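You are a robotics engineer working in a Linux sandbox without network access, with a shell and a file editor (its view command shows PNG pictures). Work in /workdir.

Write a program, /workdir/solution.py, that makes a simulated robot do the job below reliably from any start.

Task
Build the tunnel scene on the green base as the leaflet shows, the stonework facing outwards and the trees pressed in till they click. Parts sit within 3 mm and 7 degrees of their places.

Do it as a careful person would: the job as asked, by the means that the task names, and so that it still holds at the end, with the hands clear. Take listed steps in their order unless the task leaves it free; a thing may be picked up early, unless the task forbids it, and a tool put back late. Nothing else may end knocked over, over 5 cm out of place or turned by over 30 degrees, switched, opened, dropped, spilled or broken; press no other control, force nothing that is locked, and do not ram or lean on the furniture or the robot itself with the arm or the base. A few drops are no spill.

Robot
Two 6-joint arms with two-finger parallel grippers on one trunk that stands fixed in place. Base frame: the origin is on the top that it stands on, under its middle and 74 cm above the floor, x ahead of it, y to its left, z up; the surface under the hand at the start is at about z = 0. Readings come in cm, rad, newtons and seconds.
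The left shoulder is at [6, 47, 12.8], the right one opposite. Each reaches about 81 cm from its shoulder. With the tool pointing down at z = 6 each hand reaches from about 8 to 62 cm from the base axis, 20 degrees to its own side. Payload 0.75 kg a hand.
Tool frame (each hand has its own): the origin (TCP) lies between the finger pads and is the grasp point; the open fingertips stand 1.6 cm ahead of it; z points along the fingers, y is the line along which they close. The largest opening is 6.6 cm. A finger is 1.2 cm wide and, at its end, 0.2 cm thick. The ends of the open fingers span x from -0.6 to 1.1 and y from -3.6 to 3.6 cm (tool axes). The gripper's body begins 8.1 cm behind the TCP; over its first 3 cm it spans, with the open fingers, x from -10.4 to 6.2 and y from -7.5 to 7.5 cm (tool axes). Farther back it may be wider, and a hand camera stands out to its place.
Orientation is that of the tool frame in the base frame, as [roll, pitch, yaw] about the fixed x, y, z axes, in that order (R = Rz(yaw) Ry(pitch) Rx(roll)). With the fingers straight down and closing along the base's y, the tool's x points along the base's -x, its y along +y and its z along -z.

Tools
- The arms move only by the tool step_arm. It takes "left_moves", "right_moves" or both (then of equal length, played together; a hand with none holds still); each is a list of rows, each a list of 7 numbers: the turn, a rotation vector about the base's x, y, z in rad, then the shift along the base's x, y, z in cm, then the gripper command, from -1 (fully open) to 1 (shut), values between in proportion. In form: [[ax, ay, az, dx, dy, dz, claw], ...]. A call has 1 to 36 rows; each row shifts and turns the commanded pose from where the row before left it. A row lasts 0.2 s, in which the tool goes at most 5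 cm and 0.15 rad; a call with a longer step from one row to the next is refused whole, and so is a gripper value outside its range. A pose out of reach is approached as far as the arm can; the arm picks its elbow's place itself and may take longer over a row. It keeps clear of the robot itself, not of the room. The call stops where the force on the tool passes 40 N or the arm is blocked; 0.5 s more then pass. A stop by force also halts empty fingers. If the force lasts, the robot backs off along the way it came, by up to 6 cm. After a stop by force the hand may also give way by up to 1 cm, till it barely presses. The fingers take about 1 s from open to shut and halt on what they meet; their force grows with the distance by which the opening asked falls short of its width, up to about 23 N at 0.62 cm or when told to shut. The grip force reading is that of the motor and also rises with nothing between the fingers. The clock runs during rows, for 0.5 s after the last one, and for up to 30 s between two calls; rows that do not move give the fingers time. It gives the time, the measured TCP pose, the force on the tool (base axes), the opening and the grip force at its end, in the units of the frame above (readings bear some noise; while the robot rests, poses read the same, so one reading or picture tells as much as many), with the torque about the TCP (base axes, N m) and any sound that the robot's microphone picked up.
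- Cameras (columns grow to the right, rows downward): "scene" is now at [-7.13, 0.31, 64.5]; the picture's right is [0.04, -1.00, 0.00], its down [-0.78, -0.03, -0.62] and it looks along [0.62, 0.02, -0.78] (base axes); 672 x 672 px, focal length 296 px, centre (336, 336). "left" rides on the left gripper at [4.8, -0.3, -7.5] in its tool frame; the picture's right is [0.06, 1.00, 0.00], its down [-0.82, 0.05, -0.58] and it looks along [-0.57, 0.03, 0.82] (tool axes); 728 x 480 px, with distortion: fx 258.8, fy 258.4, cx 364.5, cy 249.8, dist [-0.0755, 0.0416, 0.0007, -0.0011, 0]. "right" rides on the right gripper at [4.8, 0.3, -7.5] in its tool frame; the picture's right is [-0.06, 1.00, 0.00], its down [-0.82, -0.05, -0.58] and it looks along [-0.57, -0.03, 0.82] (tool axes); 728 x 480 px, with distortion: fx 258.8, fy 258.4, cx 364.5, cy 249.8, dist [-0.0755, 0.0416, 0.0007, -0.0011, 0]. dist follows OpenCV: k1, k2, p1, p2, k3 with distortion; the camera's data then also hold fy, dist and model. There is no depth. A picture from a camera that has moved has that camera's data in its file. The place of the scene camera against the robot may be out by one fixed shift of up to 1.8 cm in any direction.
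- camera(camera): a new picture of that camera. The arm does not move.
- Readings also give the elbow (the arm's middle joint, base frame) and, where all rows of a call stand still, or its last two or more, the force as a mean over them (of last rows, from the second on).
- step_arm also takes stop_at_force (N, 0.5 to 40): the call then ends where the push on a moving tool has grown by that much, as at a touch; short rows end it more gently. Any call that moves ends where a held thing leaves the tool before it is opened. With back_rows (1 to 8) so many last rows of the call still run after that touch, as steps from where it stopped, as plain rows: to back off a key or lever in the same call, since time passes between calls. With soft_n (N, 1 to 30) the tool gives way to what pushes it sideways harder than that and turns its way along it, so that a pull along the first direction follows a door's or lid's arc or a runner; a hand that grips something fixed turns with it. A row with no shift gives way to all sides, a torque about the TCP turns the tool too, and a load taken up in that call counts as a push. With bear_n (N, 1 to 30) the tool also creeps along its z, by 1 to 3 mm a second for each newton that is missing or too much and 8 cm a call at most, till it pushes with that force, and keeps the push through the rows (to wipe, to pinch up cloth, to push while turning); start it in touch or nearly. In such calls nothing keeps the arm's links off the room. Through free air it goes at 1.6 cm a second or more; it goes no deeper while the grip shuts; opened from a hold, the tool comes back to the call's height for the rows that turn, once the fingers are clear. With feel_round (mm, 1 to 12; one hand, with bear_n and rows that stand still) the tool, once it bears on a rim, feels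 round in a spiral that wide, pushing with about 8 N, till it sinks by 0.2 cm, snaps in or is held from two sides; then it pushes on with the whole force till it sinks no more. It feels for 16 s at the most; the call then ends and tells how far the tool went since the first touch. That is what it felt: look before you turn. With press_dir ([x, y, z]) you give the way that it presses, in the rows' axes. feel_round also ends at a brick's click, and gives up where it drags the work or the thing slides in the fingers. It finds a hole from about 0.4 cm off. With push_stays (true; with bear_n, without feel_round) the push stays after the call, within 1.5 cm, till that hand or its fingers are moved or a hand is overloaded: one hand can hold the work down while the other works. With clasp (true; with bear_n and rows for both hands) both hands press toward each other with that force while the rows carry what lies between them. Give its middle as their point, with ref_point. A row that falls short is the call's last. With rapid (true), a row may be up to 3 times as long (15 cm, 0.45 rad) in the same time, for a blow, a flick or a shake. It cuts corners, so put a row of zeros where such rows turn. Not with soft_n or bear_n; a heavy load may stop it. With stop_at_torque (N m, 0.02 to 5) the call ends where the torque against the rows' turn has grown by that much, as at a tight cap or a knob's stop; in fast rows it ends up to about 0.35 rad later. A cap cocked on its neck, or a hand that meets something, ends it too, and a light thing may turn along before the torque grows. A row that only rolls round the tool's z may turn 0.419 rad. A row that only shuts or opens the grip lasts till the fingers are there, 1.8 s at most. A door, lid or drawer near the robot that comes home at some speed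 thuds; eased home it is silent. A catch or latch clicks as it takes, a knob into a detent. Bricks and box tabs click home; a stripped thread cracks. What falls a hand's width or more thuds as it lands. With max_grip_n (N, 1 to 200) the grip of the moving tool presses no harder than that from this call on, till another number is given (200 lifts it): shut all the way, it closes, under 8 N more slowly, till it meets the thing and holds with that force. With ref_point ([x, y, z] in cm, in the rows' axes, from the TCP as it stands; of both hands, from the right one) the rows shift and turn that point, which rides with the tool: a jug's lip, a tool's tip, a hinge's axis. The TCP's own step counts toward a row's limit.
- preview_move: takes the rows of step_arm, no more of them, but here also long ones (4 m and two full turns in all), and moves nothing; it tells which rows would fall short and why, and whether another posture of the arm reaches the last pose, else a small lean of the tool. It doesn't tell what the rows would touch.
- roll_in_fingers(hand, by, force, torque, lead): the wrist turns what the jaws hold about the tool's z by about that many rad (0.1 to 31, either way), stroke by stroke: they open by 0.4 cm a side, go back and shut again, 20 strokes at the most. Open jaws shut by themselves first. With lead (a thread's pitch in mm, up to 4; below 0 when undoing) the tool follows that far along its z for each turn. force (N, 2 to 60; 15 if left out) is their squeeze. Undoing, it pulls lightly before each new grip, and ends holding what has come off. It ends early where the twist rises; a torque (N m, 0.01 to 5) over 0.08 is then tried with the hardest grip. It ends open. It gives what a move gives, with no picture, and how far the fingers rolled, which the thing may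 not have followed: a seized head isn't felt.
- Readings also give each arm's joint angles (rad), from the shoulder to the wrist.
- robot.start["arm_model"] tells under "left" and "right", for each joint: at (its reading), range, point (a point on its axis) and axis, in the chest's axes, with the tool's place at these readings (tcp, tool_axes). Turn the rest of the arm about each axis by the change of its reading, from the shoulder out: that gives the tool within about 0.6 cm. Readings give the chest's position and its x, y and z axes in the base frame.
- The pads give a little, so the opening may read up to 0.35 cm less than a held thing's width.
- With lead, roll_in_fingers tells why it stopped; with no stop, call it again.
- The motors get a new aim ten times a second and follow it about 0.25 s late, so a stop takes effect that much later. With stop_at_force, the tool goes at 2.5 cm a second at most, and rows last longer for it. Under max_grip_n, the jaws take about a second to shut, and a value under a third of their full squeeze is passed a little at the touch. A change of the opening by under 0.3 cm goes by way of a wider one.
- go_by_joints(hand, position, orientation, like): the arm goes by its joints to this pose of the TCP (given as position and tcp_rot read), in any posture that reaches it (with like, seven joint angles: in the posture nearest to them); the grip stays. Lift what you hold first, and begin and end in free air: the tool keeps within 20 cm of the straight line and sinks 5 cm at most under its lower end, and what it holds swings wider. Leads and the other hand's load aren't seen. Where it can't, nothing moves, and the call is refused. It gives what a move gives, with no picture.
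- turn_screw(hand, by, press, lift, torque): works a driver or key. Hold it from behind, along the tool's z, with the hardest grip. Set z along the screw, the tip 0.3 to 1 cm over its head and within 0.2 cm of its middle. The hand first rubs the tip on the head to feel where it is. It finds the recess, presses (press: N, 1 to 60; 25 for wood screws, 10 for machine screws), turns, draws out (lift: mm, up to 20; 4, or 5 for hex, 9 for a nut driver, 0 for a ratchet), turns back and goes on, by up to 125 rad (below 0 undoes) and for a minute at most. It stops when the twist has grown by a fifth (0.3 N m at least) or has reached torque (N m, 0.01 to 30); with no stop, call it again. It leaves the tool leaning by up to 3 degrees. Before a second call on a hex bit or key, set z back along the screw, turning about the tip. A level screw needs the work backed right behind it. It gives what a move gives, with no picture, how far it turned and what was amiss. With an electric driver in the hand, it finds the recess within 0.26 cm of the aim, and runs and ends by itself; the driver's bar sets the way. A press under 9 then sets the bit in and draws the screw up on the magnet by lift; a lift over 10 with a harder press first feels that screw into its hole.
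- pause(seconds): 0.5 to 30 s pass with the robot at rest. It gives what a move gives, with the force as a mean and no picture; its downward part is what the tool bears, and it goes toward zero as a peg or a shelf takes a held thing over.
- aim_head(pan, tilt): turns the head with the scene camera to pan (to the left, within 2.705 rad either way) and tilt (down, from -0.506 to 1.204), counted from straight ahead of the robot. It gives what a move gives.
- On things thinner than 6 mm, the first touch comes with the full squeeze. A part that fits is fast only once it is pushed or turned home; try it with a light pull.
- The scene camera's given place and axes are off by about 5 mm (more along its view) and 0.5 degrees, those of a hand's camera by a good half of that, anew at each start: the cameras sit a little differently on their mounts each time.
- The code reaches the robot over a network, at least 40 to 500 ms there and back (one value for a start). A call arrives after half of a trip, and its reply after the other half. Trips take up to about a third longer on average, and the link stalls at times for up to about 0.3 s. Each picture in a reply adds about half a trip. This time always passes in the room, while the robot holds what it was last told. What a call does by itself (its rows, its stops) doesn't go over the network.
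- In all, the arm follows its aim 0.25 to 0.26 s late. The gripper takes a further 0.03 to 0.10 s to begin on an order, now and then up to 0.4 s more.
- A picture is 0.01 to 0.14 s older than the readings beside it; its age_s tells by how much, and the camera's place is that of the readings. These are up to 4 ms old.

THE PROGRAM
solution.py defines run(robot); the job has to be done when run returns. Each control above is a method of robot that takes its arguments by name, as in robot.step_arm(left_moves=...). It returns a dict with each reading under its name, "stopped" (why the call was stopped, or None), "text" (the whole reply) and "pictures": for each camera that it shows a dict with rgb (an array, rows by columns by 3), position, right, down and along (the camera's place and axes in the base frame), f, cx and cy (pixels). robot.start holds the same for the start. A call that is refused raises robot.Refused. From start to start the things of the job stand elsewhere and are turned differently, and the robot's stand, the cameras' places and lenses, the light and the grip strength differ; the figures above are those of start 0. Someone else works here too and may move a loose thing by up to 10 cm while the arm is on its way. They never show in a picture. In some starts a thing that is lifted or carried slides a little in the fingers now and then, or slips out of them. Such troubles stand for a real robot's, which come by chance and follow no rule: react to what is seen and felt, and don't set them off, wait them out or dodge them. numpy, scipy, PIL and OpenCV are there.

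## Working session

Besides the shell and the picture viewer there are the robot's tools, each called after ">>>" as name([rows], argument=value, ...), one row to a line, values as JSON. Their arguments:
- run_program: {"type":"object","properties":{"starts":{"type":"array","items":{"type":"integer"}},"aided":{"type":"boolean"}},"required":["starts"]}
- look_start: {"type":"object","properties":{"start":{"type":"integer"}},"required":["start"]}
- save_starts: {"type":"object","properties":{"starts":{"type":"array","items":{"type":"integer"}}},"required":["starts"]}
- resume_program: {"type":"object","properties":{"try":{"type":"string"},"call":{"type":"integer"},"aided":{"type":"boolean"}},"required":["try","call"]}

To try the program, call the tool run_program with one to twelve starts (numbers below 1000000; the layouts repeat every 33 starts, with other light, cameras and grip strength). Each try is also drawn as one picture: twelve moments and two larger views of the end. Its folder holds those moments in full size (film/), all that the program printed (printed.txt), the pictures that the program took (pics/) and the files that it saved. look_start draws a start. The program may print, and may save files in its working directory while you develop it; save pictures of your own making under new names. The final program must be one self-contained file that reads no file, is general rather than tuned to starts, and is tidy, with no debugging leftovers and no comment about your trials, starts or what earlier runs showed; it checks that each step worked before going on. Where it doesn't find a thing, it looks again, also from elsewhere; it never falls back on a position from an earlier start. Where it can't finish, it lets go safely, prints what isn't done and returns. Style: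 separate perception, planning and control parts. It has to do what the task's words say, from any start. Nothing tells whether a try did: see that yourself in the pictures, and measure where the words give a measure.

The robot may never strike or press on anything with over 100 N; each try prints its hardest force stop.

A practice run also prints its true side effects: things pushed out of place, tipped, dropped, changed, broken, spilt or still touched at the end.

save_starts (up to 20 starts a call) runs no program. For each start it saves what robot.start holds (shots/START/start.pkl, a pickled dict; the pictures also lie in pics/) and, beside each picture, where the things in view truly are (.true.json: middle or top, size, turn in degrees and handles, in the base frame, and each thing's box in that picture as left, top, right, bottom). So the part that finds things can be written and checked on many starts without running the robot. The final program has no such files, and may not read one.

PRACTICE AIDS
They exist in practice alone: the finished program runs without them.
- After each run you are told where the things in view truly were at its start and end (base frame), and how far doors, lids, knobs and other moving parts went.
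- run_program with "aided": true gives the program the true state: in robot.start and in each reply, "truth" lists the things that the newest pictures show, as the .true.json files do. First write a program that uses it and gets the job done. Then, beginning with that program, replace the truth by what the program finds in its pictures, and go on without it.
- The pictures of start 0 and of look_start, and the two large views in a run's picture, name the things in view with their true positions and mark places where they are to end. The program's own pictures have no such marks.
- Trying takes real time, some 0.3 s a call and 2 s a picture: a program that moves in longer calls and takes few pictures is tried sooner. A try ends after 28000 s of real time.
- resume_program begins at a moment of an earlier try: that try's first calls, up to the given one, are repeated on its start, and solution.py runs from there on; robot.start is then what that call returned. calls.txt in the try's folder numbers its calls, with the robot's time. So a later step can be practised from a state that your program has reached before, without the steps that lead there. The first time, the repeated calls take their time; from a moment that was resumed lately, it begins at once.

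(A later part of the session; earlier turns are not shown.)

```bash
cd /workdir && ls -la . src dev runs && wc -l src/*.py
```

```text
.:
total 88
drwxr-xr-x  9 agent agent  4096 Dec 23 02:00 .
drwxr-xr-x 22 root  root   4096 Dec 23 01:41 ..
drwxr-xr-x  2 agent agent  4096 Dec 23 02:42 dev
drwxr-xr-x  2 agent agent  4096 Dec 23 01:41 pics
drwxr-xr-x 14 agent agent  4096 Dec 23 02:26 runs
drwxr-xr-x 42 agent agent  4096 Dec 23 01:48 shots
-rw-r--r--  1 agent agent 48540 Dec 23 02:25 solution.py
drwxr-xr-x  2 agent agent  4096 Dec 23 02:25 src
drwxr-xr-x  3 agent agent  4096 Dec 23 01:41 start0
drwxr-xr-x  2 agent agent  4096 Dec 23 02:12 v

dev:
total 208
drwxr-xr-x 2 agent agent  4096 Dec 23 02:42 .
drwxr-xr-x 9 agent agent  4096 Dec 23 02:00 ..
-rw-r--r-- 1 agent agent  1821 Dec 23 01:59 an_motor.py
-rw-r--r-- 1 agent agent  1892 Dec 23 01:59 an_motor2.py
-rw-r--r-- 1 agent agent  1250 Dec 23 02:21 dv.py
-rw-r--r-- 1 agent agent   830 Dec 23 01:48 e1.py
-rw-r--r-- 1 agent agent  2087 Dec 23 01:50 e2.py
-rw-r--r-- 1 agent agent  1668 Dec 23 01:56 e3.py
-rw-r--r-- 1 agent agent  1993 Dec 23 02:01 e4.py
-rw-r--r-- 1 agent agent  6787 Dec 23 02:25 e5.py
-rw-r--r-- 1 agent agent  4477 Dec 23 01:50 exlib.py
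-rw-r--r-- 1 agent agent  2958 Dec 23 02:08 kcal.py
-rw-r--r-- 1 agent agent   736 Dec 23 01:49 kin.py
-rw-r--r-- 1 agent agent   589 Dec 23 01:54 load.py
-rwxr-xr-x 1 agent agent    97 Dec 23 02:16 mk.sh
-rw-r--r-- 1 agent agent  1970 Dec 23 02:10 models0.py
-rw-r--r-- 1 agent agent  4934 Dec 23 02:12 models1.py
-rw-r--r-- 1 agent agent   871 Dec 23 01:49 mont.py
-rw-r--r-- 1 agent agent  6567 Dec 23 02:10 off.py
-rw-r--r-- 1 agent agent 41753 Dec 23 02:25 sol.py
-rw-r--r-- 1 agent agent   789 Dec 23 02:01 t1.py
-rw-r--r-- 1 agent agent  2378 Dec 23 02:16 t10.py
-rw-r--r-- 1 agent agent  1585 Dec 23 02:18 t11.py
-rw-r--r-- 1 agent agent  1153 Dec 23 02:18 t12.py
-rw-r--r-- 1 agent agent  1509 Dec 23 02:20 t13.py
-rw-r--r-- 1 agent agent  1411 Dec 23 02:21 t14.py
-rw-r--r-- 1 agent agent  5423 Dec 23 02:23 t15.py
-rw-r--r-- 1 agent agent  2207 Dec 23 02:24 t16.py
-rw-r--r-- 1 agent agent   754 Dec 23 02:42 t17.py
-rw-r--r-- 1 agent agent  1045 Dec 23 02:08 t2.py
-rw-r--r-- 1 agent agent   954 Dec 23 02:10 t3.py
-rw-r--r-- 1 agent agent  1380 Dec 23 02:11 t4.py
-rw-r--r-- 1 agent agent   852 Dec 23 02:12 t5.py
-rw-r--r-- 1 agent agent  1819 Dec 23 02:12 t6.py
-rw-r--r-- 1 agent agent   368 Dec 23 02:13 t7.py
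-rw-r--r-- 1 agent agent  3813 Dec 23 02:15 t8.py
-rw-r--r-- 1 agent agent  1875 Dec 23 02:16 t9.py

runs:
total 56
drwxr-xr-x 14 agent agent 4096 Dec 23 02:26 .
drwxr-xr-x  9 agent agent 4096 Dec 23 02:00 ..
drwxr-xr-x  4 agent agent 4096 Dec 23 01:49 003_start4
drwxr-xr-x  4 agent agent 4096 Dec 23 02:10 004_start4
drwxr-xr-x  4 agent agent 4096 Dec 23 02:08 005_start23
drwxr-xr-x  4 agent agent 4096 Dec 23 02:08 005_start7
drwxr-xr-x  4 agent agent 4096 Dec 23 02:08 005_start9
drwxr-xr-x  4 agent agent 4096 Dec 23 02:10 006_start1
drwxr-xr-x  4 agent agent 4096 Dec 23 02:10 006_start18
drwxr-xr-x  4 agent agent 4096 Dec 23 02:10 006_start21
drwxr-xr-x  4 agent agent 4096 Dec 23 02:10 006_start28
drwxr-xr-x  4 agent agent 4096 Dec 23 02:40 007_start13
drwxr-xr-x  4 agent agent 4096 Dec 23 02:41 007_start2
drwxr-xr-x  4 agent agent 4096 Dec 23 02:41 007_start22

src:
total 64
drwxr-xr-x 2 agent agent  4096 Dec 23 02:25 .
drwxr-xr-x 9 agent agent  4096 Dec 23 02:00 ..
-rw-r--r-- 1 agent agent  9528 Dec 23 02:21 a_geometry.py
-rw-r--r-- 1 agent agent  4416 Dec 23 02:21 b_kit.py
-rw-r--r-- 1 agent agent  4592 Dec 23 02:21 c_body.py
-rw-r--r-- 1 agent agent 16841 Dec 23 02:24 d_perception.py
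-rw-r--r-- 1 agent agent  6376 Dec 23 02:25 g_control.py
  207 src/a_geometry.py
   87 src/b_kit.py
   88 src/c_body.py
  311 src/d_perception.py
  120 src/g_control.py
  813 total
```

```bash
cd /workdir && cat src/a_geometry.py src/b_kit.py
```

```text
"""Builds the short tunnel scene with two arms.

Units are cm and rad. A pose is a 4 x 4 matrix. The file has six parts: geometry, the kit as
the leaflet shows it, the robot's body, perception, planning, and control with the job itself.
"""
import os

os.environ.setdefault("OPENBLAS_NUM_THREADS", "1")

import cv2
import numpy as np
from scipy.spatial import ConvexHull
from scipy.spatial.transform import Rotation

cv2.setNumThreads(1)

# ======================================================================================
# Geometry
# ======================================================================================

X, Y, Z = np.eye(3)
DEG = np.pi / 180


def unit(v):
    return v / np.maximum(np.linalg.norm(v, axis=-1, keepdims=True), 1e-12)


def turn(rotvec):
    return Rotation.from_rotvec(rotvec).as_matrix()


def rotvec(matrix):
    return Rotation.from_matrix(matrix).as_rotvec()


def pose(position=(0, 0, 0), rotation=np.eye(3)):
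    """One pose, or a stack of them where positions or rotations come in a stack."""
    T = np.zeros(np.broadcast_shapes(np.shape(position)[:-1], rotation.shape[:-2]) + (4, 4))
    T[..., :3, :3], T[..., :3, 3], T[..., 3, 3] = rotation, position, 1
    return T


def flat_pose(x, y, z=0.0, yaw=0.0):
    return pose((x, y, z), turn(yaw * Z))


def inverse(T):
    back = np.swapaxes(T[..., :3, :3], -1, -2)
    return pose(-(back @ T[..., :3, 3:])[..., 0], back)


def apply(T, points):
    """The points carried by a pose, or by each of a stack of poses."""
    moved = np.asarray(points) @ np.swapaxes(T[..., :3, :3], -1, -2)
    return moved + (T[..., None, :3, 3] if np.ndim(points) > 1 else T[..., :3, 3])


def shifted(T, shift):
    return pose(T[..., :3, 3] + shift, T[..., :3, :3])


def nudged(T, step):
    """T shifted by step[:3] and turned about its own origin by step[3:], both in outer axes."""
    return pose(T[..., :3, 3] + step[..., :3], turn(step[..., 3:]) @ T[..., :3, :3])


def gap(A, B):
    """The step that nudges pose B onto pose A."""
    return np.concatenate([A[..., :3, 3] - B[..., :3, 3], rotvec((A @ inverse(B))[..., :3, :3])], -1)


def skew(v):
    return np.array([[0, -v[2], v[1]], [v[2], 0, -v[0]], [-v[1], v[0], 0]])


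def box(x, y, z):
    """Corners of a box; each side is (low, high), or a half width about zero."""
    x, y, z = ((-s, s) if np.isscalar(s) else s for s in (x, y, z))
    return np.array([(a, b, c) for a in x for b in y for c in z], float)


def prism(outline, axis, half):
    """Corners of a flat outline drawn out both ways along an axis."""
    return np.vstack([np.insert(np.array(outline, float), axis, s, axis=1) for s in (-half, half)])


def lathe(profile, centre=(0, 0), sides=12):
    """Corners of a round body with the given (radius, height) rings."""
    angles = np.arange(sides) * 2 * np.pi / sides
    return np.array([(centre[0] + r * np.cos(a), centre[1] + r * np.sin(a), z)
                     for r, z in profile for a in angles])


def rectangle(x, y, half_x, half_y, z=0.0):
    return np.array([(x + a * half_x, y + b * half_y, z) for a, b in ((-1, -1), (1, -1), (1, 1), (-1, 1))])


class Shape:
    """A rigid body made of convex pieces, each (material, corners).

    Marks are level outlines on its top, each (material that lies around it, corners).
    """

    def __init__(self, pieces, marks=(), spacing=0.25):
        self.materials = np.array([material for material, _ in pieces])
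        self.corners = np.vstack([corners for _, corners in pieces])
        hulls = [ConvexHull(corners) for _, corners in pieces]
        planes = [np.unique(hull.equations.round(6), axis=0) for hull in hulls]
        self.planes = np.vstack(planes).astype(np.float32)
        self.first_plane = np.cumsum([0] + [len(p) for p in planes[:-1]])
        self.low, self.high = self.corners.min(0), self.corners.max(0)
        self.middle = (self.low + self.high) / 2
        self.radius = np.linalg.norm(self.corners - self.middle, axis=1).max()
        self.marks = marks
        self._sample_edges(hulls, marks, spacing)
        probes = np.vstack([self.corners, self.points[~self.marked]])
        self.probes = probes[np.unique(np.round(probes / spacing), axis=0, return_index=True)[1]]

    def _sample_edges(self, hulls, marks, spacing):
        """Spreads points along all edges, each with its direction, its two faces and its material."""
        edges = []
        for piece, hull in enumerate(hulls):
            for face, neighbours in enumerate(hull.neighbors):
                for k, other in enumerate(neighbours):
                    left, right = hull.equations[face, :3], hull.equations[other, :3]
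                    if other > face and left @ right < 0.9995:
                        a, b = hull.points[np.delete(hull.simplices[face], k)]
                        ends = (a, b) if np.cross(left, right) @ (b - a) > 0 else (b, a)
                        edges.append((*ends, left, right, self.materials[piece], piece))
        for material, corners in marks:
            edges += [(corners[k], corners[k - 1], Z, Z, material, -1) for k in range(len(corners))]
        a, b, left, right, material, piece = (np.array(column) for column in zip(*edges))
        lengths = np.linalg.norm(b - a, axis=1)
        counts = np.maximum(1, np.round(lengths / spacing)).astype(int)
        edge = np.repeat(np.arange(len(edges)), counts)
        points = a[edge] + np.concatenate([(np.arange(n) + 0.5) / n for n in counts])[:, None] * (b - a)[edge]
        tangents, left, right, piece = unit(b - a)[edge], left[edge], right[edge], piece[edge]
        # An edge where one piece merely runs on into the next is no edge of the whole.
        past_left = points + 0.04 * np.cross(tangents, left) - 0.012 * left
        past_right = points - 0.04 * np.cross(tangents, right) - 0.012 * right
        outward = points + 0.01 * unit(left + right)
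        others = np.arange(len(hulls)) != piece[:, None]
        buried = [((self.piece_distances(p) < 0) & others).any(1) for p in (past_left, past_right, outward)]
        keep = (piece < 0) | ~np.any(buried, axis=0)
        self.points, self.tangents, self.left, self.right = points[keep], tangents[keep], left[keep], right[keep]
        self.material, self.marked = material[edge][keep], piece[keep] < 0
        self.lengths = (lengths / counts)[edge][keep]
        self.sharp = (self.left * self.right).sum(1) < 0.7

    def piece_distances(self, points):
        heights = np.asarray(points, np.float32) @ self.planes[:, :3].T + self.planes[:, 3]
        return np.maximum.reduceat(heights, self.first_plane, axis=-1)

    def distance(self, points):
        """Signed distance of points from the surface; near corners it errs on the low side."""
        return self.piece_distances(points).min(-1)

    def cast(self, eye, rays):
        """For rays from one point: the multiple of each at which it enters (inf: never), and the material."""
        reach, material = np.full(len(rays), np.inf), np.full(len(rays), -1)
        toward = self.middle - eye
        near = np.flatnonzero(toward @ toward - np.maximum(rays @ toward, 0) ** 2 / (rays ** 2 @ np.ones(3))
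                              < self.radius ** 2)
        with np.errstate(divide="ignore", invalid="ignore"):
            height = (self.planes[:, :3] @ eye + self.planes[:, 3]).astype(np.float32)[:, None]
            for start in range(0, len(near), 2000):
                chosen = near[start:start + 2000]
                climb = self.planes[:, :3] @ rays[chosen].T.astype(np.float32)
                crossing = -height / climb
                enter = np.maximum.reduceat(np.where(climb < 0, crossing, 0), self.first_plane)
                leave = np.minimum.reduceat(np.where(climb >= 0, crossing, np.inf), self.first_plane)
                enter[~(enter < leave)] = np.inf
                reach[chosen], material[chosen] = enter.min(0), self.materials[enter.argmin(0)]
        return reach, np.where(np.isfinite(reach), material, -1)


def cast(solids, eye, rays):
    """The multiple of each ray at which it first meets one of the (shape, pose) pairs, and the material there."""
    reach, material = np.full(len(rays), np.inf), np.full(len(rays), -1)
    for shape, T in solids:
        hit, found = shape.cast((eye - T[:3, 3]) @ T[:3, :3], rays @ T[:3, :3])
        material = np.where(hit < reach, found, material)
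        reach = np.minimum(hit, reach)
    return reach, material


def clearance(shape, poses, solids, enough):
    """For each of a stack of poses, how far the shape keeps from the solids, up to `enough`."""
    least = np.full(len(poses), float(enough))

    def probe(outer, points, rows):
        row, column = np.nonzero(((points > outer.low - enough) & (points < outer.high + enough)).all(-1))
        for start in range(0, len(row), 20000):
            chosen = slice(start, start + 20000)
            np.minimum.at(least, rows[row[chosen]], outer.distance(points[row[chosen], column[chosen]]))

    for other, T in solids:
        relative = inverse(T) @ poses
        middles = apply(relative, shape.middle)
        extents = abs(relative[:, :3, :3]) @ (shape.high - shape.middle) + enough
        near = np.flatnonzero(((middles + extents > other.low) & (middles - extents < other.high)).all(1))
        for start in range(0, len(near), 300):
            rows = near[start:start + 300]
            probe(other, apply(relative[rows], shape.probes), rows)
            probe(shape, apply(inverse(relative[rows]), other.probes), rows)
    return least


# ======================================================================================
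# The kit, as the leaflet shows it
# ======================================================================================
# World frame: fixed to the work board, with its origin where the middle of the base's top
# belongs; x runs to the right, y to the back, z up. A seated part has z = 0 on the base's top.

WOOD, MAT, GRASS, STONE, TURF, LEAF, BARK, BRICK, SLATE, ROBOT, PAPER = range(11)
TABLE_TOP, MAT_TOP, RACK_TOP, BATTEN_TOP = -3.3, -2.2, -1.0, -1.5
TAB = 0.8
BED_DEPTH, HUT_DEPTH = 0.3, 0.3
HUT_PLACE = (10.5, -6.2)
TREE_HOLES = ((-11.5, 7.5), (12.0, 7.8), (-10.5, -7.0))
SIDES = (1, -1)


def arch(material, outer, inner, axis, half):
    """The convex pieces of an arch whose right half lies between two lines of points."""
    return [(material, prism(np.array([outer[k], outer[k + 1], inner[k + 1], inner[k]]) * (side, 1), axis, half))
            for side in SIDES for k in range(len(outer) - 1)]


def base_shape():
    cuts = [rectangle(0, 0, 14.9, 2.7), rectangle(*HUT_PLACE, 1.7, 1.3), rectangle(0, 0, 15.1, 11)[::-1]]
    cuts += [lathe([(0.43, 0)], hole) for hole in TREE_HOLES]
    for y in SIDES:
        cuts += [rectangle(0, 4.25 * y, 2.2, 0.6), rectangle(0, 7.7 * y, 2.2, 2.0)]
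        for x in SIDES:
            cuts += [rectangle(3.4 * x, 4.0 * y, 0.425, 0.8), rectangle(3.4 * x, 7.58 * y, 0.425, 2.0)]
    return Shape([(WOOD, box(15.1, 11, (MAT_TOP, 0)))], [(GRASS, cut) for cut in cuts], spacing=0.4)


def board_shape():
    pieces = [(WOOD, box(33, (-18.6, 11.4), (TABLE_TOP, MAT_TOP))),
              (WOOD, box((-32.25, -17), (-16.1, 11), (MAT_TOP, RACK_TOP)))]
    pieces += [(WOOD, box(0.4, 2.5, (MAT_TOP, BATTEN_TOP)) + (x, -15.9, 0)) for x in (-4.5, 4.5, 19.5, 28.5)]
    return Shape(pieces, [(MAT, rectangle(0, -3.6, 33, 15, MAT_TOP)[::-1])], spacing=0.8)


def track_shape():
    sleepers = [(BARK, box(7.2, 0.82, (0.66, 0.78)) + (0, 1.27 * side, 0)) for side in SIDES]
    return Shape([(STONE, box(7.25, 2.49, (0, 0.66)))] + sleepers, spacing=0.3)


def portal_shape():
    outer = [(4.65, 0), (4.65, 3.3), (4.65, 6.2), (2.2, 6.2), (0, 6.2)]
    inner = [(3.2, 0), (3.7, 3.3), (3.45, 4.15), (2.2, 4.95), (0, 5.25)]
    tabs = [(STONE, box(0.6, 0.22, (-TAB, 0)) + (4 * side, 0, 0)) for side in SIDES]
    return Shape(arch(STONE, outer, inner, 1, 0.3) + tabs + [(STONE, box(2.2, 0.3, (6.2, 6.8)))])


def wall_shape(high_end):
    pieces = [box((-2.8, -2.05), 0.3, (0, 1.15)), box(1.8, 0.22, (-TAB, 0)),
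              prism([(-2.05, 0), (-2.05, 1.15), (2.25, 3.85), (2.8, 3.85), (2.8, 0)], 1, 0.3)]
    return Shape([(STONE, corners * (high_end, 1, 1)) for corners in pieces], spacing=0.2)


def hill_shape():
    outer = [(4.8, 0), (4.8, 4.8), (4.66, 6.0), (4.05, 7.16), (2.95, 8.05), (1.54, 8.6), (0, 8.77)]
    inner = [(3.88, 0), (3.88, 3.3), (3.56, 3.87), (3.07, 4.41), (2.27, 4.89), (1.21, 5.22), (0, 5.34)]
    tabs = [(TURF, box(2, 0.4, (-TAB, 0)) + (0, 4.25 * side, 0)) for side in SIDES]
    bushes = [(LEAF, lathe([(0.55, -0.05), (0.3, 0.28)], sides=6) @ turn(-0.2 * y * X).T + (x, y, z))
              for x, y, z in ((1.6, -3.6, 7.55), (-1.45, -2.8, 8.1), (0.2, -0.9, 8.67), (-1.2, 2.3, 8.3), (1.4, 3.3, 7.8))]
    return Shape(arch(TURF, outer, inner, 0, 2.88) + tabs + bushes, spacing=0.3)


def slope_shape():
    wedge = prism([(-2.8, 0), (-2.8, 0.76), (1.49, 3.83), (2.8, 4.47), (2.8, 0)], 0, 2.88)
    rock = lathe([(0.67, 2.0), (1.29, 3.4), (1.36, 4.5), (1.0, 5.6), (0.47, 6.25)], sides=10) * (1, 0.8, 1)
    return Shape([(TURF, wedge), (TURF, box(2, 1.8, (-TAB, 0))), (STONE, rock - 0.2 * Y)])


def hut_shape():
    return Shape([(BRICK, box(1.5, 1.1, (0, 1.9))), (SLATE, prism([(-1.2, 1.9), (1.2, 1.9), (0, 2.7)], 0, 1.6)),
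                  (BRICK, box((0.92, 1.3), (0.3, 0.68), (2.1, 3.1)))], spacing=0.15)


def tree_shape():
    crown = [(0.4, 1.35), (0.93, 2.0), (1.25, 2.8), (1.33, 3.8), (1.24, 4.8), (0.92, 5.6), (0.3, 6.2)]
    return Shape([(BARK, lathe([(0.25, -TAB), (0.25, 1.5)], sides=10)), (LEAF, lathe(crown)),
                  (BARK, lathe([(0.67, -0.03), (0.66, 0.1), (0.26, 0.5)], sides=10))], spacing=0.15)


BASE, BOARD = base_shape(), board_shape()
TABLE = Shape([(WOOD, box(90, 90, (TABLE_TOP - 10, TABLE_TOP)))], spacing=100)
LEAFLET = Shape([(PAPER, prism([(14.6, TABLE_TOP), (35.5, 20.7), (45, TABLE_TOP)], 0, 24))], spacing=100)
```

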